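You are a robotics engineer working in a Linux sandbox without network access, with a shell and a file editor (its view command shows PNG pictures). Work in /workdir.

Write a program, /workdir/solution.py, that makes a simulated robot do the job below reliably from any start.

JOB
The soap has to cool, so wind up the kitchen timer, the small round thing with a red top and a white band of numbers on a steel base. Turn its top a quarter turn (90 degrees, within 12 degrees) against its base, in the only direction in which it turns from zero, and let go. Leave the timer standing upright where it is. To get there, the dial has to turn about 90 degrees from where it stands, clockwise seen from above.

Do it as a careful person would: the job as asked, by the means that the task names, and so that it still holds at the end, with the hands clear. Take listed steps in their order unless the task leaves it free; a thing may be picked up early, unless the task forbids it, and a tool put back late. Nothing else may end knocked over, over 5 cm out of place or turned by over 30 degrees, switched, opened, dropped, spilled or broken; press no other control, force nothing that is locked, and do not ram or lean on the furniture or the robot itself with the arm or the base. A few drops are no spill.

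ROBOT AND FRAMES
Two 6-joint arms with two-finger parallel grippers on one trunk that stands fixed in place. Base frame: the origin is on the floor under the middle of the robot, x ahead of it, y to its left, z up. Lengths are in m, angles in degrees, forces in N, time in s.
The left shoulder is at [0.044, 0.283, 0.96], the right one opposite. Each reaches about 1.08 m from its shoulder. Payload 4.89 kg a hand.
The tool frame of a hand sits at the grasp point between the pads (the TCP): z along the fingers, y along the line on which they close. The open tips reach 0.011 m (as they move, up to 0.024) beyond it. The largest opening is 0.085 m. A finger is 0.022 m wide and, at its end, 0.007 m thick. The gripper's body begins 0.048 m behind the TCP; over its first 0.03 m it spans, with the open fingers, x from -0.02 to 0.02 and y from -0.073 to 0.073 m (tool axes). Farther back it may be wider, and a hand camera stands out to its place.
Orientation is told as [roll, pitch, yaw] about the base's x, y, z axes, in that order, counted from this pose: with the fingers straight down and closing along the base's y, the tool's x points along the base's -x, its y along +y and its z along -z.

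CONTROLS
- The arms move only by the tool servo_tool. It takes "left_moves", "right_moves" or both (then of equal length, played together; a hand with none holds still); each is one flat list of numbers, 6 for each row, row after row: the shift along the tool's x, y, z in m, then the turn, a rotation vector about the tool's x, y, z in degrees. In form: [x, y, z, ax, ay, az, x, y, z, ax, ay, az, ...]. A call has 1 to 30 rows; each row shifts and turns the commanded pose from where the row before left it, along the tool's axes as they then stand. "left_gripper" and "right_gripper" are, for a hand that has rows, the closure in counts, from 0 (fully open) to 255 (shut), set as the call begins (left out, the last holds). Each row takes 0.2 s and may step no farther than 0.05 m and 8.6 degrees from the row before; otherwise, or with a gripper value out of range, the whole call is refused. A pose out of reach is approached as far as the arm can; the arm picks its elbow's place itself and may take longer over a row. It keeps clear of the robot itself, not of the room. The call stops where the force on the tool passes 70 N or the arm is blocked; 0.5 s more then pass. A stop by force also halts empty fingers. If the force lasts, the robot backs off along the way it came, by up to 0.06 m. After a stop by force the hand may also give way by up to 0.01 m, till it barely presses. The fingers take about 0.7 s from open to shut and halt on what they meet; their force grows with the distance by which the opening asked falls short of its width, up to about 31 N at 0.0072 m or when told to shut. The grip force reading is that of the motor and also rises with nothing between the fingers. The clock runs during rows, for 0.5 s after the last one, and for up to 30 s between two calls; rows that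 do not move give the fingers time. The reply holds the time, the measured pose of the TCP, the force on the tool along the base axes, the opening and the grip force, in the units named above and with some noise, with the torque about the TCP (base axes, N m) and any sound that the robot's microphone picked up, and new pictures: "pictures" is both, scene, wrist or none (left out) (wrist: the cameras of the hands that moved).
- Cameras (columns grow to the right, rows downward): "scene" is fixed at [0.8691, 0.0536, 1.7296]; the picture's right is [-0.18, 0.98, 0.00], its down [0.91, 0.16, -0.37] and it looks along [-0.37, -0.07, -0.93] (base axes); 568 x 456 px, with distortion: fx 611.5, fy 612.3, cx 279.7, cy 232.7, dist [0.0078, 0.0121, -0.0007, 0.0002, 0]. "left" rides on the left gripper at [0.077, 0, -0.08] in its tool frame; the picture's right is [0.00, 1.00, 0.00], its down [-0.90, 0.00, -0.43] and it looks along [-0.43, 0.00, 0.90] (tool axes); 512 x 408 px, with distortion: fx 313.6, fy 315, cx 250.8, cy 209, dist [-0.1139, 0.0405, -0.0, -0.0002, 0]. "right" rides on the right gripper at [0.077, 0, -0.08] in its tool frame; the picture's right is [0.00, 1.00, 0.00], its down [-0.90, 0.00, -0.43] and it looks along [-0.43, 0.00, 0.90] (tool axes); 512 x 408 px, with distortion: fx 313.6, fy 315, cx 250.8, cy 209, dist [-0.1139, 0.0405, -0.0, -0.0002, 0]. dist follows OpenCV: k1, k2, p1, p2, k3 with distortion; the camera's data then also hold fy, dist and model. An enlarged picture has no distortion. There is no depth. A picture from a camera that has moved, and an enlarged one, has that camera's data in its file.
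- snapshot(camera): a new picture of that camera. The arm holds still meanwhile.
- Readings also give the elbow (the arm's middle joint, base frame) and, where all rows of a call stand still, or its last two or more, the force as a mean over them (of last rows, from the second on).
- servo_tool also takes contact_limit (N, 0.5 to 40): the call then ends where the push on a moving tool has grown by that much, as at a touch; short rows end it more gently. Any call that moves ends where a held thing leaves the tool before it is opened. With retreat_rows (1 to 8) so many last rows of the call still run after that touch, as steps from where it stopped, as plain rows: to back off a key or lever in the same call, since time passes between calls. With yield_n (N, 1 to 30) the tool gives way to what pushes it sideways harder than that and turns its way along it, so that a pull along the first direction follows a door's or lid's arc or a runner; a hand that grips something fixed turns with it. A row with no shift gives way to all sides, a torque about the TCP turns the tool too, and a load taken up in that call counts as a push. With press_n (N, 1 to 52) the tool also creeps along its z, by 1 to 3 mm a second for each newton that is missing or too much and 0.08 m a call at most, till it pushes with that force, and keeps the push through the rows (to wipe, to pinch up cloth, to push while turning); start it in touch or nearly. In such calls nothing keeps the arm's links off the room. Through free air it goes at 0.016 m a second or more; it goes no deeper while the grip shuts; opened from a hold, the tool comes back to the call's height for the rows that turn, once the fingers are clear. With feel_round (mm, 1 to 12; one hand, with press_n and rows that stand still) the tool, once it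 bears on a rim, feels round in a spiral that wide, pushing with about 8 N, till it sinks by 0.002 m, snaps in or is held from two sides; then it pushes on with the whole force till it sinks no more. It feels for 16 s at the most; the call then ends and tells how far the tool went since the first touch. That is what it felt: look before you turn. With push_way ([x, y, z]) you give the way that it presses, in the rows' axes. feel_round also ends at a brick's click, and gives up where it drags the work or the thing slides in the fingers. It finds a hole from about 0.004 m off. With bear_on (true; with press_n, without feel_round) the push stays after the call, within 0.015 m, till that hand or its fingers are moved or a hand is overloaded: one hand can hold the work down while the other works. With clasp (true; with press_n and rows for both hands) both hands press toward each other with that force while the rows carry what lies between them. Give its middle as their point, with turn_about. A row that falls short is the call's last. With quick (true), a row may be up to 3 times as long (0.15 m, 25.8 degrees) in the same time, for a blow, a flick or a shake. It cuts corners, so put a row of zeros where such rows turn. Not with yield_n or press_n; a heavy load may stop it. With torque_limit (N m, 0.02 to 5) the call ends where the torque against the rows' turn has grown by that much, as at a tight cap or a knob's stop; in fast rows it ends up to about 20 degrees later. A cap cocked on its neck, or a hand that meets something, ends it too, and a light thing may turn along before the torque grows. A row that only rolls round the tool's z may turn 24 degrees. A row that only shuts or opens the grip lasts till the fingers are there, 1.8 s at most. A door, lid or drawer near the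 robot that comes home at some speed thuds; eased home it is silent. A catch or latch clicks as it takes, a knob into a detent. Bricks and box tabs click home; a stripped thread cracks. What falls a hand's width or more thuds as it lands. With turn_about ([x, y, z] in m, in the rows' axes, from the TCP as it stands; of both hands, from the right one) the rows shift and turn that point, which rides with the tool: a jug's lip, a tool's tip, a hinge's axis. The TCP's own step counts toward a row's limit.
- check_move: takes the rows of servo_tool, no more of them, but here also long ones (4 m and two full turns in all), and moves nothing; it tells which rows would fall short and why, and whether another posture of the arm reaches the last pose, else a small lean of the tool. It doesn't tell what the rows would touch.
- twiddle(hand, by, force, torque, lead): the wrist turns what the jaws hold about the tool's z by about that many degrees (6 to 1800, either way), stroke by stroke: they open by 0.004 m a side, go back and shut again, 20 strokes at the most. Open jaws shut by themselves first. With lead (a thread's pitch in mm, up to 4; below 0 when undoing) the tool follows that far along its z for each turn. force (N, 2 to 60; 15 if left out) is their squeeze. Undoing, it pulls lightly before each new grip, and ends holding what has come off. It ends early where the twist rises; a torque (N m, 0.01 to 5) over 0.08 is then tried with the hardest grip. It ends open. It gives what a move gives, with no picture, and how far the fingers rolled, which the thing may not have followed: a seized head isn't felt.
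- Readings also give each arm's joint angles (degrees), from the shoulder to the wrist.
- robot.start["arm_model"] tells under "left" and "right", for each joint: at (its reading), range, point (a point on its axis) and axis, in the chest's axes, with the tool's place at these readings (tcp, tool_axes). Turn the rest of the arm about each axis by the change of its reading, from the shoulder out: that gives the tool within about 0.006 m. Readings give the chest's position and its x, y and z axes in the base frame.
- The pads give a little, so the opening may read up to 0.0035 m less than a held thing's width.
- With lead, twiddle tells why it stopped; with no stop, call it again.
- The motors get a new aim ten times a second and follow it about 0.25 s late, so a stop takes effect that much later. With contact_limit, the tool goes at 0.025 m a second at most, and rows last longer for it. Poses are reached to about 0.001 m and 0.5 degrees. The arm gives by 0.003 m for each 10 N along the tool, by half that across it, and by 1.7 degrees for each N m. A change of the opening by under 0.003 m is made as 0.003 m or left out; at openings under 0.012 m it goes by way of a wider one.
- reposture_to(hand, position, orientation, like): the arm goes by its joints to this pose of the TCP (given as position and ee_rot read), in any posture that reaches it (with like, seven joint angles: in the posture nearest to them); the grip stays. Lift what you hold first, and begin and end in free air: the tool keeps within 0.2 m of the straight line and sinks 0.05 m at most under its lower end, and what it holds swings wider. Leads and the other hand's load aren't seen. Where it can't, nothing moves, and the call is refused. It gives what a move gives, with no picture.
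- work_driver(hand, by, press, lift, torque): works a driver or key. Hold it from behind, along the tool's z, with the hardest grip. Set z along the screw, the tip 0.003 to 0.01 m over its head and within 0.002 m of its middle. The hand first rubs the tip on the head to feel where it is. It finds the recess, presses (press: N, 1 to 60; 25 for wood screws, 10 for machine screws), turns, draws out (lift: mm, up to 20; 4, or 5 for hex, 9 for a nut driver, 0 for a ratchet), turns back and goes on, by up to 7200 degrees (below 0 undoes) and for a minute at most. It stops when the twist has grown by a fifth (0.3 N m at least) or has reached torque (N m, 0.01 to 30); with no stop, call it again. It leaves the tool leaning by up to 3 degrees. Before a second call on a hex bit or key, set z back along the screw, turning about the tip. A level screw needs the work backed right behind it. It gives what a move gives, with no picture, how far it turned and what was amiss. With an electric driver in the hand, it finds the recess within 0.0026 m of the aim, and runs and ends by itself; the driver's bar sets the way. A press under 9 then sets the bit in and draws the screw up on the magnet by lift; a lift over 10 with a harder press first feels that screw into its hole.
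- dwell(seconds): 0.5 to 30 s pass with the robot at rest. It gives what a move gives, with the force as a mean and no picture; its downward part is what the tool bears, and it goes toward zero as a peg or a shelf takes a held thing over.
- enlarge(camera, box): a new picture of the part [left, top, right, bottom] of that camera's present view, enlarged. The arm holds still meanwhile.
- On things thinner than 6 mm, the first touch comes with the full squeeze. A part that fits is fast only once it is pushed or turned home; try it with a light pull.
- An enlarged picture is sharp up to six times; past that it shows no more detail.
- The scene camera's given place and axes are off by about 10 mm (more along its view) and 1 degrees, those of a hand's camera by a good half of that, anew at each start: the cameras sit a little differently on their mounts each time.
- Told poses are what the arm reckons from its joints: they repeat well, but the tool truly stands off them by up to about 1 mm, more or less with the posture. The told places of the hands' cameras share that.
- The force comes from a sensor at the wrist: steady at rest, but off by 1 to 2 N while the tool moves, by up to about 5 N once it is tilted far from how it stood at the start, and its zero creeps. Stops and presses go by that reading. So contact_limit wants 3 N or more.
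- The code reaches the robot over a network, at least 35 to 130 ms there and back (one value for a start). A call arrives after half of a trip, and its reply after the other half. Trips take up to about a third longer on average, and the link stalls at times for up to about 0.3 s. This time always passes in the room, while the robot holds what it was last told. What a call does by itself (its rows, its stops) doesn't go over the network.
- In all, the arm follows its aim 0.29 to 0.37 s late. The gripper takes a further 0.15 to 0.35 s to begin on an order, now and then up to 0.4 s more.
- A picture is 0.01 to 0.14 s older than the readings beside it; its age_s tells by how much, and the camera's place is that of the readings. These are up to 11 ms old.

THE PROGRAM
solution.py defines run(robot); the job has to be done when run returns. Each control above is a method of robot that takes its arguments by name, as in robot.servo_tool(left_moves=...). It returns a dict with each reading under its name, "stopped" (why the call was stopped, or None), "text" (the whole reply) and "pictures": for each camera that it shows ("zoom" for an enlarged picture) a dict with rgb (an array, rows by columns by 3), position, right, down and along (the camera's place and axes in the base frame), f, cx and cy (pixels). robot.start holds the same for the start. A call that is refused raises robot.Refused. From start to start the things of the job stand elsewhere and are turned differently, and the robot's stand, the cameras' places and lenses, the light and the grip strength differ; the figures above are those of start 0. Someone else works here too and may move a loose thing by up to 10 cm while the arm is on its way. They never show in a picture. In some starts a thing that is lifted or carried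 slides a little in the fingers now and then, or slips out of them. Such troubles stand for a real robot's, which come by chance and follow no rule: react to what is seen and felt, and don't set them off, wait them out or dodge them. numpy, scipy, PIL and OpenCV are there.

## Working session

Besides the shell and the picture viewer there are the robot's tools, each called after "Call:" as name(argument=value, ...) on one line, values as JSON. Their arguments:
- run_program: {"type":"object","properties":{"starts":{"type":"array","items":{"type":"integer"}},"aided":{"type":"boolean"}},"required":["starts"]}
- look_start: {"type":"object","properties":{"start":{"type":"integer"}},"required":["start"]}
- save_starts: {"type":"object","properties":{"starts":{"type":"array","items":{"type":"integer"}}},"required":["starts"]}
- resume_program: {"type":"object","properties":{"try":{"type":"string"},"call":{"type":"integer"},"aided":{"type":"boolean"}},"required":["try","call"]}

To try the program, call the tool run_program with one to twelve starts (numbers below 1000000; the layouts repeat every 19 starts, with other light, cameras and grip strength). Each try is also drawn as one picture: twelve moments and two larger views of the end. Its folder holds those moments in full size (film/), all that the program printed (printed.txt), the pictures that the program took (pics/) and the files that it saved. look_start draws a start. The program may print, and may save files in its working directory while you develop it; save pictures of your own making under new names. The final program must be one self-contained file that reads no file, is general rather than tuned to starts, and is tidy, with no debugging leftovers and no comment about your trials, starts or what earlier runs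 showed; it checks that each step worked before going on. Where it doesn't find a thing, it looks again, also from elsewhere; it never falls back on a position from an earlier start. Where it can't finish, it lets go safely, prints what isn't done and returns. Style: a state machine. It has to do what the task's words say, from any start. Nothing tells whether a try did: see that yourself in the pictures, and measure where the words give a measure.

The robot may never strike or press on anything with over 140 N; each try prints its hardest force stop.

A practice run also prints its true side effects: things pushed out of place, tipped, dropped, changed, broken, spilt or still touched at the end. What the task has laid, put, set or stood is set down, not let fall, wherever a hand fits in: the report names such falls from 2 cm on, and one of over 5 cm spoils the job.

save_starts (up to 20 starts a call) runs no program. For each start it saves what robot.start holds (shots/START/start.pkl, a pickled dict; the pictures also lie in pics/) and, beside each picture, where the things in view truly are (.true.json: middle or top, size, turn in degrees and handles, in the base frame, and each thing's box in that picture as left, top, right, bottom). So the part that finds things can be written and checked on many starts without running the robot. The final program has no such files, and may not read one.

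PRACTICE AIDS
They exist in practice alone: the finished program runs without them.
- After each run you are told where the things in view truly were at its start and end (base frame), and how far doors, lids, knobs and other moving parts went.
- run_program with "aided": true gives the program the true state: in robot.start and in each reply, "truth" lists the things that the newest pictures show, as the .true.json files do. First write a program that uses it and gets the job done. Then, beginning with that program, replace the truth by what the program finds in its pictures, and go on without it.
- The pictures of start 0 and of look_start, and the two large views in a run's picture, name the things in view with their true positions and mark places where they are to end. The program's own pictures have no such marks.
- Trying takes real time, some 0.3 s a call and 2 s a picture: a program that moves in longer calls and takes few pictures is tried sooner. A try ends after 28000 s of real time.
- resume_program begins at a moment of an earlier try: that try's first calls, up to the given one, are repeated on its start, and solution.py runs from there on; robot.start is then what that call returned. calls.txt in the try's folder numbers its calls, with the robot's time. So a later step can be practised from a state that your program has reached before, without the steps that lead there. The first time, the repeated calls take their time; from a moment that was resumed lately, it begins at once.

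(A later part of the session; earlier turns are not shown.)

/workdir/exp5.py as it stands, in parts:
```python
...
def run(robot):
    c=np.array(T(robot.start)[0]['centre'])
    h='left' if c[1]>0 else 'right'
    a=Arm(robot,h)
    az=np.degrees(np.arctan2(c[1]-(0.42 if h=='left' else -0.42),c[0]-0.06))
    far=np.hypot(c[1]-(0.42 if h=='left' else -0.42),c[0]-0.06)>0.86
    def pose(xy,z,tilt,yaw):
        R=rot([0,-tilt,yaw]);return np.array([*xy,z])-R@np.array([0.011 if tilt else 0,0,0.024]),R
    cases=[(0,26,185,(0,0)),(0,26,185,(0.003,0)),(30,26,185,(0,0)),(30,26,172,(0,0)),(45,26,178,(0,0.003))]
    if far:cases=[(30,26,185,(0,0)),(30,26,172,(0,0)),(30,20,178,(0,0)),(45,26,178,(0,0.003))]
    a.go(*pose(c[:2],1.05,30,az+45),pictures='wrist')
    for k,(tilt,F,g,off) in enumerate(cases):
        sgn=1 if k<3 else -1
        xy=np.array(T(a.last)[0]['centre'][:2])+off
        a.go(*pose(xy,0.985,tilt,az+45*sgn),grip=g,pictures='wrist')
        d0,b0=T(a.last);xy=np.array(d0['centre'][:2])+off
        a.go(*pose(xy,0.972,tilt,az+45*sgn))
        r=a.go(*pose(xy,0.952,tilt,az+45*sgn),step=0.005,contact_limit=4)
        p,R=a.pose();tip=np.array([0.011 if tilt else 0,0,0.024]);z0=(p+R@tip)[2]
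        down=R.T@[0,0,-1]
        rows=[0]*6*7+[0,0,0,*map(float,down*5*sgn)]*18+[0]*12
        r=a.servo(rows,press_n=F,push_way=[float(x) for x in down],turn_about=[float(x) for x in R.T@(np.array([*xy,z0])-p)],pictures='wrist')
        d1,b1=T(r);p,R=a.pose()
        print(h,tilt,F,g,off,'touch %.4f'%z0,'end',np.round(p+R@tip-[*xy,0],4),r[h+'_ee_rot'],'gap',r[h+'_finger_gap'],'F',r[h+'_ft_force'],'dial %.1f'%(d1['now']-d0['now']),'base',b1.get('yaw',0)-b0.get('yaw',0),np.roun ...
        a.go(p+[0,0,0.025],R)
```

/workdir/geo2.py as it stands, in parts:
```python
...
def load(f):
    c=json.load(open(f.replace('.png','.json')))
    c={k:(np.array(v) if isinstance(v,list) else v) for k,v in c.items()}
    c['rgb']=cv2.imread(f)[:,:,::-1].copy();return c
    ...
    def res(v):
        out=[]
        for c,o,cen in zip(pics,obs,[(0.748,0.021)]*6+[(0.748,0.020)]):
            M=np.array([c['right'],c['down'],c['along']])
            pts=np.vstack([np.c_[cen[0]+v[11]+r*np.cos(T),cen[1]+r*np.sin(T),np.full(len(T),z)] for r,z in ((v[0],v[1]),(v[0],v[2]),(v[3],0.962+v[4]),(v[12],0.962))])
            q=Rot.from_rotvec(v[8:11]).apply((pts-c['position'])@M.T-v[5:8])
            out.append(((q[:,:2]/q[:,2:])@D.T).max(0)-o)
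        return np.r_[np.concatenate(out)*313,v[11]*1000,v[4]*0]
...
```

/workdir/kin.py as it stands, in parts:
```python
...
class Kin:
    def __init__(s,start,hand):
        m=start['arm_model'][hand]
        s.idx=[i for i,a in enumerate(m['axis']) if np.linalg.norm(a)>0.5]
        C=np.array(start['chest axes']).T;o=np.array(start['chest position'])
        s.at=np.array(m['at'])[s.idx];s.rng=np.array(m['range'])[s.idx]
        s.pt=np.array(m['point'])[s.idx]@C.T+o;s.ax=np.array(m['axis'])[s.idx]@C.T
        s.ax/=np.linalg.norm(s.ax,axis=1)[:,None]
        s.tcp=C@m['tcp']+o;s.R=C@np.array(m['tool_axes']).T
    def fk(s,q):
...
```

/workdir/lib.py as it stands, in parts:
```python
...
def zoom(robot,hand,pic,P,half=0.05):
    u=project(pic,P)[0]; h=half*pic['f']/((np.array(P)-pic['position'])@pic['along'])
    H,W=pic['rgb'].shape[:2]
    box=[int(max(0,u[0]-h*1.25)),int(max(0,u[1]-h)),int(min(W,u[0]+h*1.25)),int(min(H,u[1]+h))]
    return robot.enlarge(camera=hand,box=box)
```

```bash
cd /workdir; cat > solution.py <<'E'
"""Wind the kitchen timer by a quarter turn.

The timer stands loose, so its base would follow a plain twist. One hand sets both fingertips
on the red top and presses while it turns about the timer's axis; the push keeps the base from
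turning on the counter. The hand's camera then reads the scale against the mark on the base,
and further strokes make up for what is missing or too much.

States: FIND -> APPROACH -> SURVEY -> TOUCH -> WIND -> READ -> RETREAT -> DONE.
READ leads back to APPROACH for another stroke; a failed check leads by RECOVER to FIND.
Lengths are in m, angles in degrees; azimuths count counter-clockwise from the base frame's x.
"""
from collections import namedtuple
from enum import Enum, auto
from itertools import product

import cv2
import numpy as np
from scipy.optimize import least_squares
from scipy.spatial.transform import Rotation

# The job.
GOAL = 90.0
TOLERANCE = 12.0
AIM = 93.0                      # a little over the goal, as the timer runs back
GOOD_ENOUGH = 6.0               # no further stroke when this near the aim
RUN_DOWN = 0.1                  # degrees a second: one turn an hour
MAX_STROKES = 6
MAX_SETBACKS = 8

# The timer; heights count from the middle of its top.
RADIUS = 0.031
CAP_RINGS = ((RADIUS, -0.012), (0.028, -0.0043), (0.0172, 0.0))
BODY_MIDDLE = np.array([0.0, 0.0, -0.025])
BAND_HEIGHTS = np.arange(-0.0125, -0.0251, -0.00025)
MARK_HEIGHTS = np.arange(-0.031, -0.0371, -0.0005)
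AZIMUTHS = np.arange(0.0, 360.0, 0.5)
WORK_HEIGHTS = (0.75, 1.15)     # where a thing on a counter can be

# The hand, in tool axes.
OPEN = 0
PRESSING = 182                  # closure that puts both fingertips on the flat of the top
TIP_REACH = 0.024
TIP_HALF_WIDTH = 0.011
HAND_CORNERS = np.array([(x, y * side, z) for side in (-1, 1) for x, y, z in (
    (-0.011, 0.05, 0.011), (0.011, 0.05, 0.011), (-0.02, 0.073, -0.048), (0.1, 0.03, -0.06))])
FINGERS_DOWN = np.diag([-1.0, 1.0, -1.0])
UP = np.array([0.0, 0.0, 1.0])

# The moves.
PRESS = 26.0                    # N; much more would splay the fingers
PRESS_STEP = 4.0
PRESS_MAX = 34.0
HOVER_HEIGHT = 0.10             # fingertips over the top
SURVEY_HEIGHT = 0.045
JOINT_MARGIN = 20.0
YAW_LIMIT = 165.0

Pose = namedtuple("Pose", "position rotation")
Sighting = namedtuple("Sighting", "top picture outline")
Stance = namedtuple("Stance", "heading tilt swing")


class Setback(Exception):
    """A step did not work as it should."""


# ---------------------------------------------------------------------------------- geometry

def wrap(angle):
    return (angle + 180.0) % 360.0 - 180.0


def level(azimuth):
    """Horizontal unit vector(s) at an azimuth."""
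    angle = np.radians(azimuth)
    return np.stack([np.cos(angle), np.sin(angle), np.zeros_like(angle)], axis=-1)


def lean_towards(azimuth, tilt):
    """Rotation vector that swings fingers that point down towards an azimuth."""
    return tilt * level(azimuth - 90.0)


def orient(lean, yaw):
    turn = Rotation.from_rotvec(lean, degrees=True) * Rotation.from_euler("z", yaw, degrees=True)
    return turn.as_matrix() @ FINGERS_DOWN


def lean_and_yaw(rotation):
    """The inverse of orient."""
    x, y, z = rotation[:, 2]
    lean = lean_towards(np.degrees(np.arctan2(y, x)), np.degrees(np.arctan2(np.hypot(x, y), -z)))
    flat = Rotation.from_rotvec(-lean, degrees=True).as_matrix() @ rotation @ FINGERS_DOWN
    return lean, np.degrees(np.arctan2(flat[1, 0], flat[0, 0]))


def fingertip(tilt):
    """The point between the fingertips' lowest edges, in tool axes."""
    return np.array([TIP_HALF_WIDTH if tilt else 0.0, 0.0, TIP_REACH])


def stroke_pose(top, stance, offset, height):
    """The pose with the fingertips over the top, swung by offset from the stance's heading."""
    yaw = stance.heading + offset
    rotation = orient(lean_towards(yaw, stance.tilt), yaw)
    return Pose(top + height * UP - rotation @ fingertip(stance.tilt), rotation)


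# ------------------------------------------------------------------------------------ vision

class Picture:
    """A picture with its camera."""

    def __init__(self, data):
        self.rgb = np.asarray(data["rgb"])
        self.origin = np.array(data["position"], float)
        self.axes = np.array([data["right"], data["down"], data["along"]], float)
        self.focal = data["f"]
        self.matrix = np.array([[data["f"], 0.0, data["cx"]],
                                [0.0, data.get("fy", data["f"]), data["cy"]],
                                [0.0, 0.0, 1.0]])
        self.distortion = np.array(data.get("dist", np.zeros(5)), float)
        self.size = np.array(self.rgb.shape[1::-1])

    def local(self, points):
        return (points - self.origin) @ self.axes.T

    def project(self, local):
        pixels, _ = cv2.projectPoints(local.reshape(-1, 3), np.zeros(3), np.zeros(3),
                                      self.matrix, self.distortion)
        return pixels.reshape(*local.shape[:-1], 2)

    def normalise(self, pixels):
        pixels = pixels.reshape(-1, 1, 2).astype(float)
        return cv2.undistortPoints(pixels, self.matrix, self.distortion)[:, 0]


def redness(rgb):
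    """High for red; near zero for wood, pink, white and grey."""
    r, g, b = np.moveaxis(rgb.astype(np.float32), -1, 0)
    return np.minimum(r - 2.0 * g + b, r - b) / (r + 15.0)


def red_outlines(picture):
    mask = (cv2.GaussianBlur(redness(picture.rgb), (0, 0), 0.7) > 0.27).astype(np.uint8)
    mask = cv2.morphologyEx(mask, cv2.MORPH_OPEN, np.ones((3, 3), np.uint8))
    outlines, _ = cv2.findContours(mask, cv2.RETR_EXTERNAL, cv2.CHAIN_APPROX_NONE)
    outlines = sorted(outlines, key=cv2.contourArea, reverse=True)[:5]
    return [outline[:, 0] for outline in outlines if cv2.contourArea(outline) > 120]


def fit_cap(picture, pixels, guess=None):
    """Fit the upright red cap to outline pixels. The sighting's outline is the share of the
    cap's silhouette that the pixels bear out."""
    points = picture.normalise(pixels[::max(1, len(pixels) // 240)])
    normals = level(np.arange(0.0, 360.0, 5.0))[:, :2]
    rings = np.vstack([r * level(np.arange(0.0, 360.0, 4.0)) + z * UP for r, z in CAP_RINGS])
    if guess is None:
        middle, radius = cv2.minEnclosingCircle(points.astype(np.float32))
        guess = picture.origin + np.append(middle, 1.0) @ picture.axes * RADIUS / radius
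        guess = guess + 0.008 * UP
    depth = picture.local(guess)[2]
    pixel = depth / picture.focal
    close = max(0.0006, 1.2 * pixel)

    def overshoot(top):
        local = picture.local(top + rings)
        support = (local[:, :2] / local[:, 2:] @ normals.T).max(axis=0)
        return (points @ normals.T - support) * depth + 0.5 * pixel

    top = guess
    for scale in (3.0 * close, 0.5 * close):
        top = least_squares(lambda t: overshoot(t).max(axis=1) / scale, top,
                            loss="cauchy", x_scale=0.001, max_nfev=40).x
    beyond = overshoot(top)
    distance, side = beyond.max(axis=1), beyond.argmax(axis=1)
    if np.mean(distance > 2.5 * close) > 0.08:
        return Sighting(top, picture, 0.0)
    sectors = np.unique(side[np.abs(distance) < close] // 3)
    return Sighting(top, picture, len(sectors) / (len(normals) // 3))


def find_cap(picture):
    """The best sighting of the timer's cap in a picture, or None."""
    fits = [fit_cap(picture, outline) for outline in red_outlines(picture)]
    fits = [s for s in fits if s.outline >= 0.7 and WORK_HEIGHTS[0] < s.top[2] < WORK_HEIGHTS[1]]
    return max(fits, key=lambda s: s.outline, default=None)


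def fuse(sightings):
    """Solve for the top's place and the camera's mounting error from views all round it.
    Returns the place, the error (shift and turn in camera axes) and the worst misfit."""
    blocks = []
    for top, picture, _ in sightings:
        blocks.append(np.hstack([np.eye(3), -mounting_effect(picture, top)]))
    design = np.vstack(blocks)
    seen = np.concatenate([s.top for s in sightings])
    prior = np.diag(0.0004 / np.array([0.006] * 3 + [0.012] * 3))
    solution = np.linalg.lstsq(np.vstack([design, np.hstack([np.zeros((6, 3)), prior])]),
                               np.append(seen, np.zeros(6)), rcond=None)[0]
    misfit = np.linalg.norm((design @ solution - seen).reshape(-1, 3), axis=1).max()
    return solution[:3], solution[3:], misfit


def mounting_effect(picture, point):
    """The matrix that turns a camera's mounting error into the correction of a seen point."""
    return picture.axes.T @ np.hstack([np.eye(3), np.cross(np.eye(3), picture.local(point)).T])


def facing(top, camera, azimuth):
    """How squarely the timer's side at an azimuth faces a camera (a cosine)."""
    normal = level(azimuth)
    ray = camera - (top + BODY_MIDDLE + RADIUS * normal)
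    return (ray * normal).sum(axis=-1) / np.linalg.norm(ray, axis=-1)


def unroll(sighting, heights):
    """The timer's side as rows of heights by columns of AZIMUTHS, and each column's weight."""
    top, picture, _ = sighting
    points = top + RADIUS * level(AZIMUTHS)[None] + heights[:, None, None] * UP
    pixels = picture.project(picture.local(points)).astype(np.float32)
    strip = cv2.remap(picture.rgb, pixels[..., 0], pixels[..., 1], cv2.INTER_LINEAR)
    square = facing(top, picture.origin, AZIMUTHS)
    weight = np.clip(square / max(square.max(), 1e-6) - 0.35, 0.0, None)
    inside = ((pixels >= 0) & (pixels < picture.size - 1)).all(axis=(0, 2))
    return strip, weight * inside


def draw_scale():
    """The band's print, unrolled with its zero at azimuth 0: ink is 1."""
    fine = 4
    ink = np.zeros((len(BAND_HEIGHTS) * fine, len(AZIMUTHS) * fine), np.uint8)
    columns = ink.shape[1] // 60

    def row(height):
        return int(round(fine * (height - BAND_HEIGHTS[0]) / (BAND_HEIGHTS[1] - BAND_HEIGHTS[0])))

    for minute in range(60):
        tick = np.zeros_like(ink)
        middle = ink.shape[1] // 2
        long = minute % 5 == 0
        half = 4 if long else 2
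        tick[row(-0.0190 if long else -0.0206):, middle - half:middle + half] = 255
        if minute % 10 == 0:
            text = np.zeros((200, 300), np.uint8)
            cv2.putText(text, str(minute), (20, 150), cv2.FONT_HERSHEY_SIMPLEX, 5.0, 255, 20)
            x, y, width, height = cv2.boundingRect(text)
            first, last, half = row(-0.0128), row(-0.0181), 60 if minute else 28
            tick[first:last, middle - half:middle + half] = cv2.resize(
                text[y:y + height, x:x + width], (2 * half, last - first))
        ink |= np.roll(tick, minute * columns - middle + fine // 2, axis=1)
    small = cv2.resize(ink, (len(AZIMUTHS), len(BAND_HEIGHTS)), interpolation=cv2.INTER_AREA)
    return cv2.GaussianBlur(small.astype(np.float32) / 255.0, (0, 0), 0.8)


SCALE = draw_scale()


def scale_match(sighting):
    """For each of AZIMUTHS, how well the band's print matches with its zero there."""
    def correlate(a, b):
        return np.fft.irfft((np.fft.rfft(a) * np.conj(np.fft.rfft(b))).sum(axis=0))

    best = np.zeros(len(AZIMUTHS))
    for lift in (-0.0006, 0.0, 0.0006):
        strip, weight = unroll(sighting, BAND_HEIGHTS + lift)
        grey = strip.astype(np.float32).mean(axis=2)
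        paper = cv2.blur(np.percentile(grey, 85, axis=0)[None], (21, 1))
        ink = np.clip(1.0 - grey / (paper + 1.0), 0.0, 1.0)
        weight = np.broadcast_to(weight / (weight.sum() * len(ink) + 1e-9), ink.shape)
        ink = ink - (weight * ink).sum()
        spread = correlate(weight, SCALE ** 2) - correlate(weight, SCALE) ** 2
        match = correlate(weight * ink, SCALE) / np.sqrt(spread * (weight * ink ** 2).sum() + 1e-9)
        if match.max() > best.max():
            best = match
    return best


def read_zero(sightings):
    """The azimuth of the scale's zero, or None where the print isn't clear."""
    match = np.mean([scale_match(s) for s in sightings], axis=0)
    zero = AZIMUTHS[match.argmax()]
    rival = match[np.abs(wrap(AZIMUTHS - zero)) > 10.0].max()
    return zero if match.max() > 0.4 and match.max() - rival > 0.03 else None


def read_mark(sighting):
    """The azimuth of the red mark on the base, or None where it isn't in view."""
    strip, weight = unroll(sighting, MARK_HEIGHTS)
    red = np.median(redness(strip), axis=0) * (weight > 0.0)
    if red.max() < 0.25:
        return None
    peak = AZIMUTHS[red.argmax()]
    offsets = wrap(AZIMUTHS - peak)[red > 0.5 * red.max()]
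    return peak + offsets.mean() if np.ptp(offsets) < 12.0 else None


# -------------------------------------------------------------------------------------- arms

class ArmModel:
    """An arm's kinematics, to tell which poses it reaches with room to spare."""

    def __init__(self, start, side):
        model = start["arm_model"][side]
        chest, origin = np.array(start["chest axes"]).T, np.array(start["chest position"])
        real = np.linalg.norm(model["axis"], axis=1) > 0.5
        self.home = np.array(model["at"])[real]
        self.low, self.high = (np.array(model["range"])[real] + [JOINT_MARGIN, -JOINT_MARGIN]).T
        self.points = np.array(model["point"])[real] @ chest.T + origin
        self.axes = np.array(model["axis"])[real] @ chest.T
        self.tool = Pose(chest @ model["tcp"] + origin, chest @ np.array(model["tool_axes"]).T)
        self.foot = self.points[0]

    def forward(self, joints):
        """The tool's pose, and its change for a radian at each joint."""
        turns = Rotation.from_rotvec(self.axes * (joints - self.home)[:, None], degrees=True)
        rotation, shift, points, axes = np.eye(3), np.zeros(3), [], []
        for point, axis, turn in zip(self.points, self.axes, turns.as_matrix()):
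            points.append(rotation @ point + shift)
            axes.append(rotation @ axis)
            shift = shift + rotation @ (point - turn @ point)
            rotation = rotation @ turn
        pose = Pose(rotation @ self.tool.position + shift, rotation @ self.tool.rotation)
        return pose, np.hstack([np.cross(axes, pose.position - points), axes]).T

    def reaches(self, goal):
        joints, lever = self.home, np.repeat([1.0, 0.2], 3)
        for _ in range(30):
            pose, jacobian = self.forward(joints)
            turn = Rotation.from_matrix(goal.rotation @ pose.rotation.T).as_rotvec()
            error = lever * np.append(goal.position - pose.position, turn)
            if np.linalg.norm(error) < 0.001:
                return True
            jacobian = lever[:, None] * jacobian
            step = np.degrees(jacobian.T @ np.linalg.solve(
                jacobian @ jacobian.T + 1e-4 * np.eye(6), error))
            step *= min(1.0, 20.0 / np.abs(step).max())
            joints = np.clip(joints + step, self.low, self.high)
        return False


class Hand:
    """One arm with its gripper and camera."""

    def __init__(self, robot, side):
        self.robot, self.side, self.reply = robot, side, robot.start
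        self.model = ArmModel(robot.start, side)
        self.camera = Picture(robot.start["pictures"][side])
        position, rotation = self.pose
        self.camera_place = rotation.T @ (self.camera.origin - position)
        self.camera_axes = self.camera.axes @ rotation

    def reading(self, name):
        return np.array(self.reply[f"{self.side}_{name}"], float)

    @property
    def pose(self):
        turn = Rotation.from_euler("xyz", self.reading("ee_rot"), degrees=True)
        return Pose(self.reading("position"), turn.as_matrix() @ FINGERS_DOWN)

    def servo(self, rows, closure=None, **options):
        """Play rows and return why the call was stopped, or None."""
        options[f"{self.side}_moves"] = [float(value) for value in np.ravel(rows)]
        if closure is not None:
            options[f"{self.side}_gripper"] = closure
        self.reply = self.robot.servo_tool(**options)
        return self.reply["stopped"]

    def rows_to(self, goal, step=0.04):
        """Rows along a straight line, with lean and yaw changing evenly."""
        start = here = self.pose
        (lean, yaw), (end_lean, end_yaw) = lean_and_yaw(start.rotation), lean_and_yaw(goal.rotation)
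        way = goal.position - start.position
        turn = np.hypot(np.linalg.norm(end_lean - lean), end_yaw - yaw)
        count = int(max(np.linalg.norm(way) / step, turn / 6.5)) + 1
        rows = []
        for part in np.arange(1, count + 1) / count:
            there = Pose(start.position + part * way,
                         orient(lean + part * (end_lean - lean), yaw + part * (end_yaw - yaw)))
            spin = Rotation.from_matrix(here.rotation.T @ there.rotation).as_rotvec(degrees=True)
            rows.append(np.append(here.rotation.T @ (there.position - here.position), spin))
            here = there
        return rows

    def move(self, goal, closure=None, within=0.004):
        """Go to a pose through free air and check the arrival."""
        for _ in range(5):
            stopped = self.servo(self.rows_to(goal)[:30], closure)
            if stopped:
                raise Setback(f"the {self.side} arm was stopped: {stopped}")
            position, rotation = self.pose
            turn = Rotation.from_matrix(rotation.T @ goal.rotation).magnitude()
            if np.linalg.norm(position - goal.position) < within and np.degrees(turn) < 2.0:
                return
        raise Setback(f"the {self.side} hand does not get to {np.round(goal.position, 3)}")

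    def rise(self, height):
        """Go straight up and return why the call was stopped, or None."""
        position, rotation = self.pose
        return self.servo(self.rows_to(Pose(position + height * UP, rotation), step=0.025))

    def station(self, ahead, aside, height, tilt=0.0):
        """A pose on this arm's own side of the robot."""
        position = np.array([ahead, np.copysign(aside, self.model.foot[1]), height])
        return Pose(position, orient(lean_towards(0.0, tilt), 0.0))

    def park(self):
        goal = self.station(0.45, 0.45, 1.2)
        if np.linalg.norm(self.pose.position - goal.position) > 0.02:
            self.move(goal, OPEN, within=0.02)

    def heading_to(self, point):
        x, y, _ = point - self.model.foot
        return np.degrees(np.arctan2(y, x))

    def stance_for(self, top):
        """The most upright way to swing the hand over the top; shorter swings if need be."""
        for swing, tilt in product((48.0, 32.0, 24.0), (0.0, 15.0, 25.0, 35.0, 45.0)):
            stance = Stance(self.heading_to(top), tilt, swing)
            checks = ((swing, SURVEY_HEIGHT), (-swing, SURVEY_HEIGHT), (0.0, HOVER_HEIGHT),
                      (swing, 0.0), (-swing, 0.0))
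            if all(self.model.reaches(stroke_pose(top, stance, *check)) for check in checks):
                return stance
        return None

    def has_in_view(self, pose, top):
        """Whether the timer would lie within the picture and clear of the open fingers."""
        ring = RADIUS * level(np.arange(0.0, 360.0, 45.0))
        points = top + np.vstack([ring, ring + 1.7 * BODY_MIDDLE])
        rays = (points - pose.position) @ pose.rotation - self.camera_place
        local = rays @ self.camera_axes.T
        if (local[:, 2] < 0.5 * np.linalg.norm(local, axis=1)).any():
            return False
        pixels = self.camera.project(local)
        if (pixels < 12).any() or (pixels > self.camera.size - 12).any():
            return False
        for x in (-0.015, 0.015):
            share = (x - self.camera_place[0]) / np.minimum(rays[:, 0], -1e-6)
            _, y, z = (self.camera_place + share[:, None] * rays).T
            if ((z < -0.03) | ((z < 0.02) & (np.abs(y) > 0.037))).any():
                return False
        return True

    def viewpoint(self, top, azimuth):
        """A pose, high over the things around, that shows the timer's side at an azimuth."""
        choices = []
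        for aside, distance, tilt, twist in product(
                (0, -20, 20, -35, 35), (0.13, 0.11, 0.09, 0.075), (0, 15, 30, 45), (0, -30, 30)):
            yaw = np.clip(wrap(azimuth + aside + twist + 180.0), -YAW_LIMIT, YAW_LIMIT)
            rotation = orient(lean_towards(self.heading_to(top), tilt), yaw)
            position = top + distance * level(azimuth + aside) - rotation @ self.camera_place
            position[2] = top[2] + 0.08 - (HAND_CORNERS @ rotation[2]).min()
            square = facing(top, position + rotation @ self.camera_place, azimuth)
            if square > 0.17:
                merit = min(square, 0.4) - 0.001 * (tilt + abs(twist) + abs(aside))
                choices.append((merit, Pose(position, rotation)))
        for _, pose in sorted(choices, key=lambda choice: -choice[0]):
            if self.has_in_view(pose, top) and self.model.reaches(pose):
                return pose
        return None


# ----------------------------------------------------------------------------- state machine

class State(Enum):
    FIND = auto()
    APPROACH = auto()
    SURVEY = auto()
    TOUCH = auto()
    WIND = auto()
    READ = auto()
    RETREAT = auto()
    RECOVER = auto()
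    DONE = auto()


class Winder:
    """Each state's method does its step, checks it and returns the next state."""

    def __init__(self, robot):
        self.robot = robot
        self.hands = [Hand(robot, side) for side in ("left", "right")]
        self.hand = None            # the hand at work
        self.stance = None
        self.top = None             # the middle of the timer's top
        self.mounting = None        # the mounting error of the working hand's camera
        self.mark = None            # the azimuth of the mark on the base
        self.setting = 0.0          # how far the dial was wound when last known
        self.known_at = 0.0
        self.mark_seen = False
        self.unread_turn = None     # a stroke whose effect is still to be read
        self.turn = 0.0
        self.press = PRESS
        self.strokes = 0
        self.setbacks = 0
        self.trouble = None         # why the job was given up

    def run(self):
        steps = {State.FIND: self.find, State.APPROACH: self.approach, State.SURVEY: self.survey,
                 State.TOUCH: self.touch, State.WIND: self.wind, State.READ: self.read,
                 State.RETREAT: self.retreat, State.RECOVER: self.recover}
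        state = State.FIND
        while state is not State.DONE:
            try:
                state = steps[state]()
            except (Setback, self.robot.Refused) as error:
                print(f"{state.name}: {error}")
                self.setbacks += 1
                if self.setbacks >= MAX_SETBACKS:
                    self.trouble = self.trouble or str(error)
                state = State.RECOVER if self.setbacks <= MAX_SETBACKS + 1 else State.DONE
        self.report()

    # Helpers.

    @property
    def now(self):
        return max(hand.reply["time_s"] for hand in self.hands)

    @property
    def wound(self):
        return max(0.0, self.setting - RUN_DOWN * (self.now - self.known_at))

    def snapshot(self, camera):
        return Picture(self.robot.snapshot(camera=camera)["pictures"][camera])

    def sight(self, camera):
        """Look for the timer with a camera and measure it in an enlarged picture."""
        rough = find_cap(self.snapshot(camera))
        if rough is None:
            return None
        picture = rough.picture
        local = picture.local(rough.top + 0.7 * BODY_MIDDLE)
        middle = picture.project(local)
        half = 0.048 * picture.focal / local[2] * picture.size / picture.size.min()
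        corners = np.clip([middle - half, middle + half], 0, picture.size)
        reply = self.robot.enlarge(camera=camera, box=[int(value) for value in corners.ravel()])
        return find_cap(Picture(reply["pictures"]["zoom"]))

    def sight_from(self, pose):
        """Go to a pose and sight the timer, which has to stand where it was last seen."""
        self.hand.move(pose, OPEN)
        sighting = self.sight(self.hand.side)
        if sighting is None:
            raise Setback("the timer is not in view")
        if np.linalg.norm(sighting.top - self.top) > 0.025:
            raise Setback("the timer has moved")
        return sighting

    def lookouts(self):
        """Yield cameras to look with: first as they stand, then from other places."""
        yield from ["scene"] + [hand.side for hand in self.hands]
        for hand in self.hands:
            hand.park()
        yield "scene"
        for hand in self.hands:
            for ahead, aside in ((0.62, 0.45), (0.62, 0.1), (0.76, 0.25)):
                hand.move(hand.station(ahead, aside, 1.25, tilt=10.0), OPEN, within=0.02)
                yield hand.side
            hand.park()

    # States.

    def find(self):
        for camera in self.lookouts():
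            sighting = self.sight(camera)
            if sighting is not None:
                self.top = sighting.top
                print(f"FIND: the {camera} camera sees the timer at {np.round(self.top, 3)}")
                return State.APPROACH
        raise Setback("the timer is nowhere to be seen")

    def approach(self):
        self.hand, other = sorted(self.hands, key=lambda h: abs(h.model.foot[1] - self.top[1]))
        other.park()
        for _ in range(3):
            self.stance = self.hand.stance_for(self.top)
            if self.stance is None:
                raise Setback("the timer is out of reach")
            self.hand.move(stroke_pose(self.top, self.stance, 0.0, HOVER_HEIGHT), OPEN)
            sighting = self.sight(self.hand.side)
            if sighting is None:
                raise Setback("the timer is not under the hand")
            shift, self.top = np.linalg.norm((sighting.top - self.top)[:2]), sighting.top
            if shift < 0.02:
                self.stance = self.hand.stance_for(self.top) or self.stance
                return State.SURVEY if self.unread_turn is None else State.READ
        raise Setback("the timer does not stay in one place")

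    def survey(self):
        """Find the timer's axis from three sides, and which way its scale faces."""
        swing = self.stance.swing
        sightings = [self.sight_from(stroke_pose(self.top, self.stance, offset, SURVEY_HEIGHT))
                     for offset in (-swing, 0.0, swing)]
        self.top, self.mounting, misfit = fuse(sightings)
        if misfit > 0.002:
            raise Setback("the views disagree about the timer's place")
        zero = read_zero(sightings)
        if zero is None:
            raise Setback("the timer's scale cannot be read")
        self.mark = zero + self.wound
        self.turn = float(np.clip(AIM - self.wound, -2.0 * swing, 2.0 * swing))
        print(f"SURVEY: top at {np.round(self.top, 4)}, mark at {wrap(self.mark):.0f} degrees, "
              f"{self.hand.side} hand leaning {self.stance.tilt:.0f} degrees", misfit, self.mounting)
        return State.TOUCH

    def touch(self):
        """Set the fingertips on the top and check that they stand on its middle."""
        hand, offset = self.hand, self.turn / 2.0
        hand.move(stroke_pose(self.top, self.stance, offset, 0.03), PRESSING)
        hand.move(stroke_pose(self.top, self.stance, offset, 0.022), within=0.002)
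        below = stroke_pose(self.top, self.stance, offset, -0.02)
        if not hand.servo(hand.rows_to(below, step=0.002), contact_limit=4.0):
            raise Setback("the fingertips did not meet the top")
        if not 0.016 < hand.reading("finger_gap") < 0.032:
            raise Setback("the fingers are not set for pressing")
        picture = self.snapshot(hand.side)
        correction = mounting_effect(picture, self.top) @ self.mounting
        outlines = red_outlines(picture)
        if not outlines:
            raise Setback("the timer is not under the fingertips")
        seen = fit_cap(picture, outlines[0], self.top - correction)
        position, rotation = hand.pose
        tips = position + rotation @ fingertip(self.stance.tilt)
        print("TOUCH", seen.outline, np.round(seen.top + correction - self.top, 4), np.round(tips - self.top, 4))
        if seen.outline < 0.3 or np.linalg.norm((seen.top + correction - tips)[:2]) > 0.005:
            raise Setback("the fingertips are off the middle of the top")
        return State.WIND

    def wind(self):
        """Press, turn about the timer's axis (clockwise for a positive turn) and lift off."""
        hand = self.hand
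        position, rotation = hand.pose
        down = rotation.T @ -UP
        count = int(abs(self.turn) / 5.0) + 1
        still, turning = np.zeros(6), np.append(np.zeros(3), down * self.turn / count)
        self.strokes += 1
        self.unread_turn = self.turn
        stopped = hand.servo([still] * 7 + [turning] * count + [still] * 2, press_n=self.press,
                             push_way=down.tolist(),
                             turn_about=(rotation.T @ (self.top - position)).tolist())
        push = hand.reading("ft_force")[2]
        turned = wrap(lean_and_yaw(rotation)[1] - lean_and_yaw(hand.pose.rotation)[1])
        print(f"WIND: the hand turned {turned:.0f} degrees, pushing with {push:.0f} N", hand.pose.position, hand.reading("finger_gap"))
        if stopped:
            raise Setback(f"the stroke was stopped: {stopped}")
        stopped = hand.rise(SURVEY_HEIGHT)
        print(hand.pose.position)
        if stopped:
            raise Setback(f"the hand does not come off the timer: {stopped}")
        hand.move(stroke_pose(self.top, self.stance, -self.turn / 2.0, SURVEY_HEIGHT), OPEN)
        return State.READ

    def read(self):
        """Read the scale against the mark, going round the timer till the mark is in view."""
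        hand = self.hand
        sightings = [self.sight_from(stroke_pose(self.top, self.stance, 0.0, HOVER_HEIGHT))]
        mark = None
        for slip in (0.0, -60.0, -120.0, 60.0, 120.0, 180.0):
            pose = hand.viewpoint(self.top, self.mark + slip)
            if pose is not None:
                sightings.append(self.sight_from(pose))
                mark = read_mark(sightings[-1])
                if mark is not None:
                    break
        zero = read_zero(sightings)
        if zero is None:
            raise Setback("the timer's scale cannot be read")
        self.mark_seen = mark is not None
        self.mark = mark if self.mark_seen else self.mark
        before = self.wound
        self.setting, self.known_at = GOAL + wrap(self.mark - zero - GOAL), self.now
        print(f"READ: the dial stands at {self.setting:.1f} degrees", zero, mark)
        turn, self.unread_turn = self.unread_turn, None
        if abs(self.setting - AIM) <= GOOD_ENOUGH:
            return State.RETREAT
        if self.strokes >= MAX_STROKES:
            self.trouble = "the dial does not follow the hand"
            return State.RETREAT
        if (self.setting - before) / turn < 0.8:
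            self.press = min(self.press + PRESS_STEP, PRESS_MAX)
        return State.APPROACH

    def retreat(self):
        for hand in self.hands:
            hand.park()
        return State.DONE

    def recover(self):
        """Lift off whatever the hand may touch, then start over or give up."""
        if self.hand is not None:
            missing = self.top[2] + 0.15 - self.hand.pose.position[2]
            if missing > 0.005:
                self.hand.rise(missing)
            self.hand.servo(np.zeros((4, 6)), OPEN)
        return State.FIND if self.trouble is None else State.RETREAT

    def report(self):
        if self.unread_turn is not None:
            print(f"Not done: the dial was turned, but its setting is unknown ({self.trouble}).")
        elif abs(self.wound - GOAL) > TOLERANCE:
            print(f"Not done: the dial stands at {self.wound:.0f} degrees ({self.trouble}).")
        elif not self.mark_seen:
            print(f"The top has turned {self.wound:.0f} degrees; the mark on the base was out of "
                  "sight, so it is unconfirmed that the base stood still.")
        else:
            print(f"Done: the timer is wound to {self.wound:.0f} degrees.")


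def run(robot):
    Winder(robot).run()
E
cat > t_find.py <<'E'
import sys,pickle,json,time,glob,numpy as np,solution as S
for d in sorted(glob.glob('shots/*'),key=lambda s:int(s.split('/')[1])):
    st=pickle.load(open(d+'/start.pkl','rb'))
    tr=[t for t in json.load(open(d+'/pics/000_scene.true.json'))['things'] if t['name']=='dial'][0]
    top=np.array(tr['centre'][:2]+[0.962]);o=[]
    for c in ('scene','left','right'):
        p=S.Picture(st['pictures'][c])
        for k in S.red_outlines(p):
            s=S.fit_cap(p,k);e=(s.top-top)*1000
            o.append('%s %.2f %s'%(c[0],s.outline,np.round(e).astype(int) if np.linalg.norm(e)<80 else 'X z%.2f'%s.top[2]))
    print(d,' | '.join(o))
E
python3 t_find.py
cat > t_band.py <<'E'
import numpy as np,cv2,glob,solution as S,geo,time
ims=[cv2.cvtColor((255-255*np.roll(S.SCALE,40,1)).astype(np.uint8),cv2.COLOR_GRAY2BGR)]
for fs,z in ((sorted(glob.glob('runs/002_start0/pics/*zoom.png')),286),):
  for f in fs:
    s=S.find_cap(S.Picture(geo.load(f)))
    t=time.time();m=S.scale_match(s);zz=S.AZIMUTHS[m.argmax()]
    print(f,s.outline,s.top,zz,z,m.max(),m[np.abs(S.wrap(S.AZIMUTHS-zz))>10].max(),time.time()-t)
    st,w=S.unroll(s,S.BAND_HEIGHTS);ims.append(np.roll((st*(w>0)[None,:,None])[:,:,::-1],40-2*z,1))
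cv2.imwrite('m.png',cv2.resize(np.vstack(ims),None,fx=2.5,fy=2.5))
E
python3 t_band.py
```

```text
shots/0 s 1.00 [13 -4 -5] | l 0.75 [ -4  -3 -12] | r 0.00 X z0.86 | r 0.71 [ 3  7 -8]
shots/1 s 1.00 [ -6 -14  16] | l 0.62 X z0.77 | r 0.46 [  9   2 -14]
shots/2 s 1.00 [  4 -20  13] | l 0.00 X z0.90 | r 0.00 X z0.91
shots/3 s 1.00 [  9  16 -19] | l 0.00 X z0.79 | l 0.54 [12 -7 -6] | r 0.75 [ 4 -1 -3]
shots/4 s 1.00 [-10  15  -1] | l 0.58 X z0.74
shots/5 s 1.00 [ -3   6 -12] | r 0.00 X z0.86
shots/6 s 1.00 [ 1  6 -6] | l 0.50 X z1.00 | l 0.92 [  9 -13 -15] | r 0.50 X z1.05
shots/7 s 1.00 [  3 -16 -10] | l 0.92 [ 0 -8 -6] | r 0.00 X z0.92
shots/8 s 1.00 [ 2 -9 30] | l 0.58 [ 11 -11 -15] | l 0.58 X z0.77 | r 0.54 X z0.74
shots/9 s 1.00 [  1   3 -17] | r 0.50 X z0.91 | r 0.00 X z0.81
shots/10 s 1.00 [-8 13 -1] | r 0.38 [ 11  19 -13]
shots/11 s 1.00 [-2 10 -4] | l 1.00 [ 9 -8 -4] | l 0.00 X z0.72
shots/12 s 1.00 [  1  -3 -13] | l 0.00 X z0.77 | l 0.88 [  6  -5 -14] | r 0.67 X z0.77 | r 0.62 [ 17   9 -13]
shots/13 s 1.00 [  2  -1 -12] | l 1.00 [ 6 -8 -8] | l 0.00 X z0.76 | r 0.00 X z0.74
shots/14 s 1.00 [10  4  9] | l 0.00 X z0.84 | r 0.08 X z1.20
shots/15 s 1.00 [ -8  -4 -21] | l 0.00 X z0.81 | l 0.00 X z0.89 | r 0.00 X z0.90
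shots/16 s 1.00 [-2 -4  6] | l 0.75 [ 4  0 -4] | l 0.46 X z0.74
shots/17 s 1.00 [-7 -2 -8] | l 0.00 X z0.74 | l 0.46 [ 14 -15 -10] | r 0.62 X z0.76 | r 0.38 [ 34  24 -39]
shots/18 s 1.00 [-10 -14  -2] | l 0.00 X z0.79 | r 0.00 X z0.94
runs/002_start0/pics/002_zoom.png 1.0 [0.74905797 0.02107375 0.95855697] 286.0 286 0.8212916770930896 0.7361366362116099 0.06050372123718262
runs/002_start0/pics/004_zoom.png 1.0 [0.75245232 0.0212971  0.95993971] 286.0 286 0.7038548668170036 0.6569139938088943 0.05031538009643555
runs/002_start0/pics/007_zoom.png 1.0 [0.75006183 0.02039081 0.95923803] 286.0 286 0.7978040778940599 0.7345157049017663 0.05133700370788574
```

View /workdir/m.png

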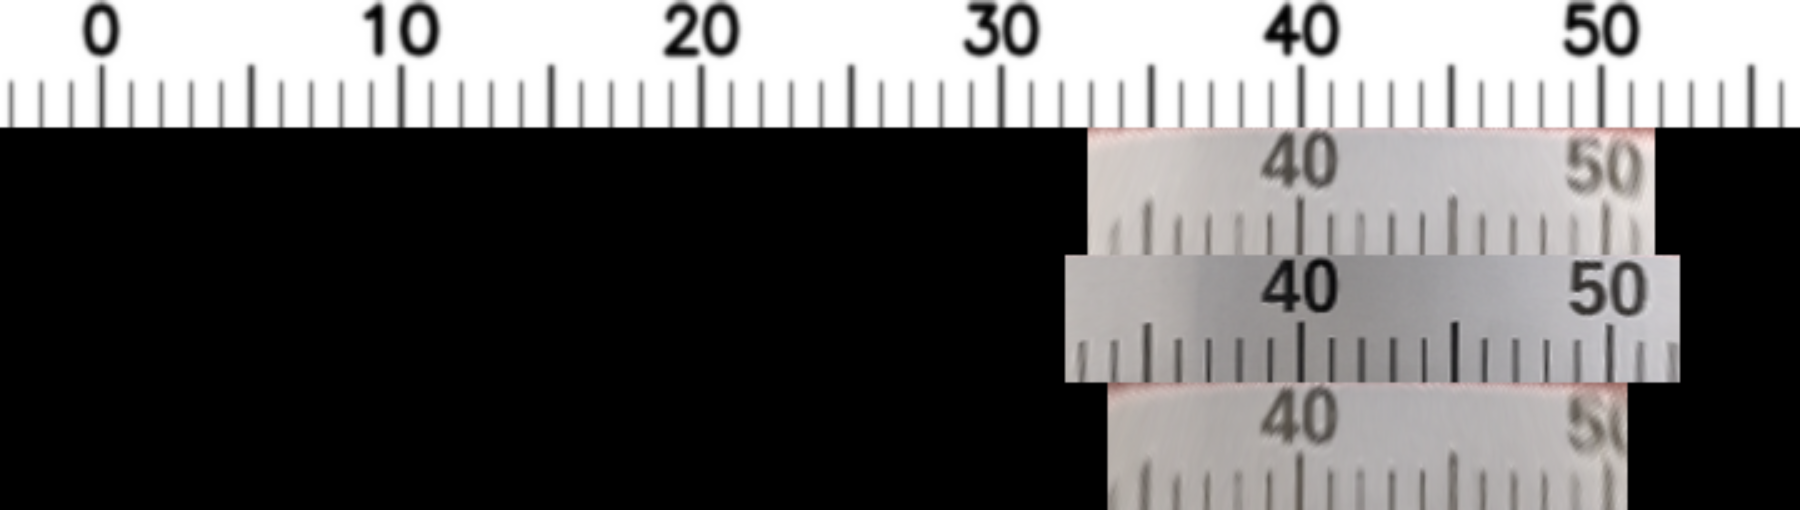

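```bash
cd /workdir; cat > t_plan.py <<'E'
import pickle,time,numpy as np,solution as S
class R: pass
for n in (0,11):
  r=R();r.start=pickle.load(open(f'shots/{n}/start.pkl','rb'))
  hs=[S.Hand(r,s) for s in ('left','right')]
  print(hs[0].camera_place,hs[1].camera_place)
  for xy in [(0.66,0.38),(0.68,-0.21),(0.748,0.021),(0.803,0.017),(0.825,-0.091),(0.878,-0.081),(0.911,0.039),(0.95,0.0),(1.0,0.0)]:
    top=np.array([*xy,0.962]);h=min(hs,key=lambda h:abs(h.model.foot[1]-top[1]))
    t=time.time();st=h.stance_for(top);t=time.time()-t;o=[];tm=0
    for az in range(0,360,30):
        t0=time.time();p=h.viewpoint(top,az);tm=max(tm,time.time()-t0)
        o.append('  -  ' if p is None else '%.2f/%d'%(S.facing(top,p.position+p.rotation@h.camera_place,az),round(np.linalg.norm(S.lean_and_yaw(p.rotation)[0]))))
    print(xy,st and np.round(st),'%.1fs %.1fs'%(t,tm),*o)
for h in hs: print([h.model.reaches(h.station(a,b,1.25,10.)) for a,b in ((0.62, 0.45), (0.62, 0.1), (0.76, 0.25))],h.model.reaches(h.station(.45,.45,1.2)))
E
python3 t_plan.py
```

```text
[ 0.0773  0.0003 -0.08  ] [ 7.67e-02  1.00e-04 -7.94e-02]
(0.66, 0.38) [-4.  0. 48.] 0.0s 0.0s 0.41/0 0.41/0 0.45/0 0.45/0 0.45/0 0.45/0 0.45/0 0.45/0 0.45/0 0.45/0 0.45/0 0.45/0
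(0.68, -0.21) [19.  0. 48.] 0.0s 0.0s 0.41/0 0.41/0 0.45/0 0.45/0 0.45/0 0.45/0 0.45/0 0.45/0 0.45/0 0.45/0 0.45/0 0.45/0
(0.748, 0.021) [-30.   0.  48.] 0.0s 0.0s 0.41/0 0.45/0 0.45/0 0.45/0 0.45/0 0.45/0 0.45/0 0.45/0 0.45/0 0.45/0 0.41/0 0.34/0
(0.803, 0.017) [-28.  15.  48.] 0.0s 0.1s 0.31/15 0.41/15 0.41/0 0.45/0 0.45/0 0.45/0 0.45/0 0.45/0 0.41/0 0.37/0 0.34/15 0.31/15
(0.825, -0.091) [23. 15. 48.] 0.0s 0.1s 0.38/15 0.31/15 0.34/15 0.42/15 0.45/0 0.45/0 0.45/0 0.45/0 0.45/0 0.45/0 0.41/0 0.34/15
(0.878, -0.081) [22. 15. 48.] 0.0s 0.2s 0.25/15 0.18/15 0.31/15 0.41/15 0.41/15 0.46/15 0.45/0 0.45/0 0.47/15 0.42/15 0.40/15 0.38/15
(0.911, 0.039) [-24.  35.  48.] 0.0s 0.3s   -   0.30/30 0.39/15 0.43/15 0.47/15 0.49/15 0.48/15 0.47/30 0.40/30 0.36/30 0.18/30   -  
(0.95, 0.0) [25. 45. 48.] 0.0s 0.4s   -     -     -     -   0.39/30 0.46/30 0.52/30 0.54/30 0.50/30 0.42/30 0.32/30   -  
(1.0, 0.0) None 0.1s 0.5s   -     -     -     -     -   0.50/45 0.50/45 0.42/45 0.55/45 0.42/45   -     -  
[ 0.0776011  -0.00042441 -0.08030086] [ 0.0776 -0.0002 -0.0792]
(0.66, 0.38) [-4.  0. 48.] 0.0s 0.0s 0.41/0 0.41/0 0.45/0 0.45/0 0.45/0 0.45/0 0.45/0 0.45/0 0.45/0 0.45/0 0.45/0 0.45/0
(0.68, -0.21) [19.  0. 48.] 0.0s 0.0s 0.41/0 0.41/0 0.45/0 0.45/0 0.45/0 0.45/0 0.45/0 0.45/0 0.45/0 0.45/0 0.45/0 0.45/0
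(0.748, 0.021) [-30.   0.  48.] 0.0s 0.1s 0.41/0 0.45/0 0.45/0 0.45/0 0.45/0 0.45/0 0.45/0 0.45/0 0.45/0 0.45/0 0.41/0 0.34/0
(0.803, 0.017) [-28.  15.  48.] 0.0s 0.1s 0.31/15 0.41/15 0.41/0 0.45/0 0.45/0 0.45/0 0.45/0 0.45/0 0.41/0 0.39/15 0.34/15 0.31/15
(0.825, -0.091) [23. 15. 48.] 0.0s 0.1s 0.38/15 0.31/15 0.34/15 0.42/15 0.45/0 0.45/0 0.45/0 0.45/0 0.45/0 0.45/0 0.45/0 0.34/15
(0.878, -0.081) [23. 15. 48.] 0.0s 0.3s 0.25/15 0.18/15 0.31/15 0.41/15 0.41/15 0.46/15 0.45/0 0.45/0 0.47/15 0.42/15 0.42/15 0.38/15
(0.911, 0.039) [-24.  35.  48.] 0.0s 0.3s   -   0.30/30 0.39/15 0.43/15 0.47/15 0.49/15 0.48/15 0.47/30 0.40/30 0.36/30 0.18/30   -  
(0.95, 0.0) [25. 45. 48.] 0.0s 0.4s   -     -     -     -   0.33/30 0.46/30 0.52/30 0.55/30 0.50/30 0.42/30 0.32/30   -  
(1.0, 0.0) None 0.1s 0.6s   -     -     -     -     -   0.50/45 0.50/45 0.42/45 0.55/45 0.42/45   -     -  
[True, True, True] True
[True, True, True] True
```

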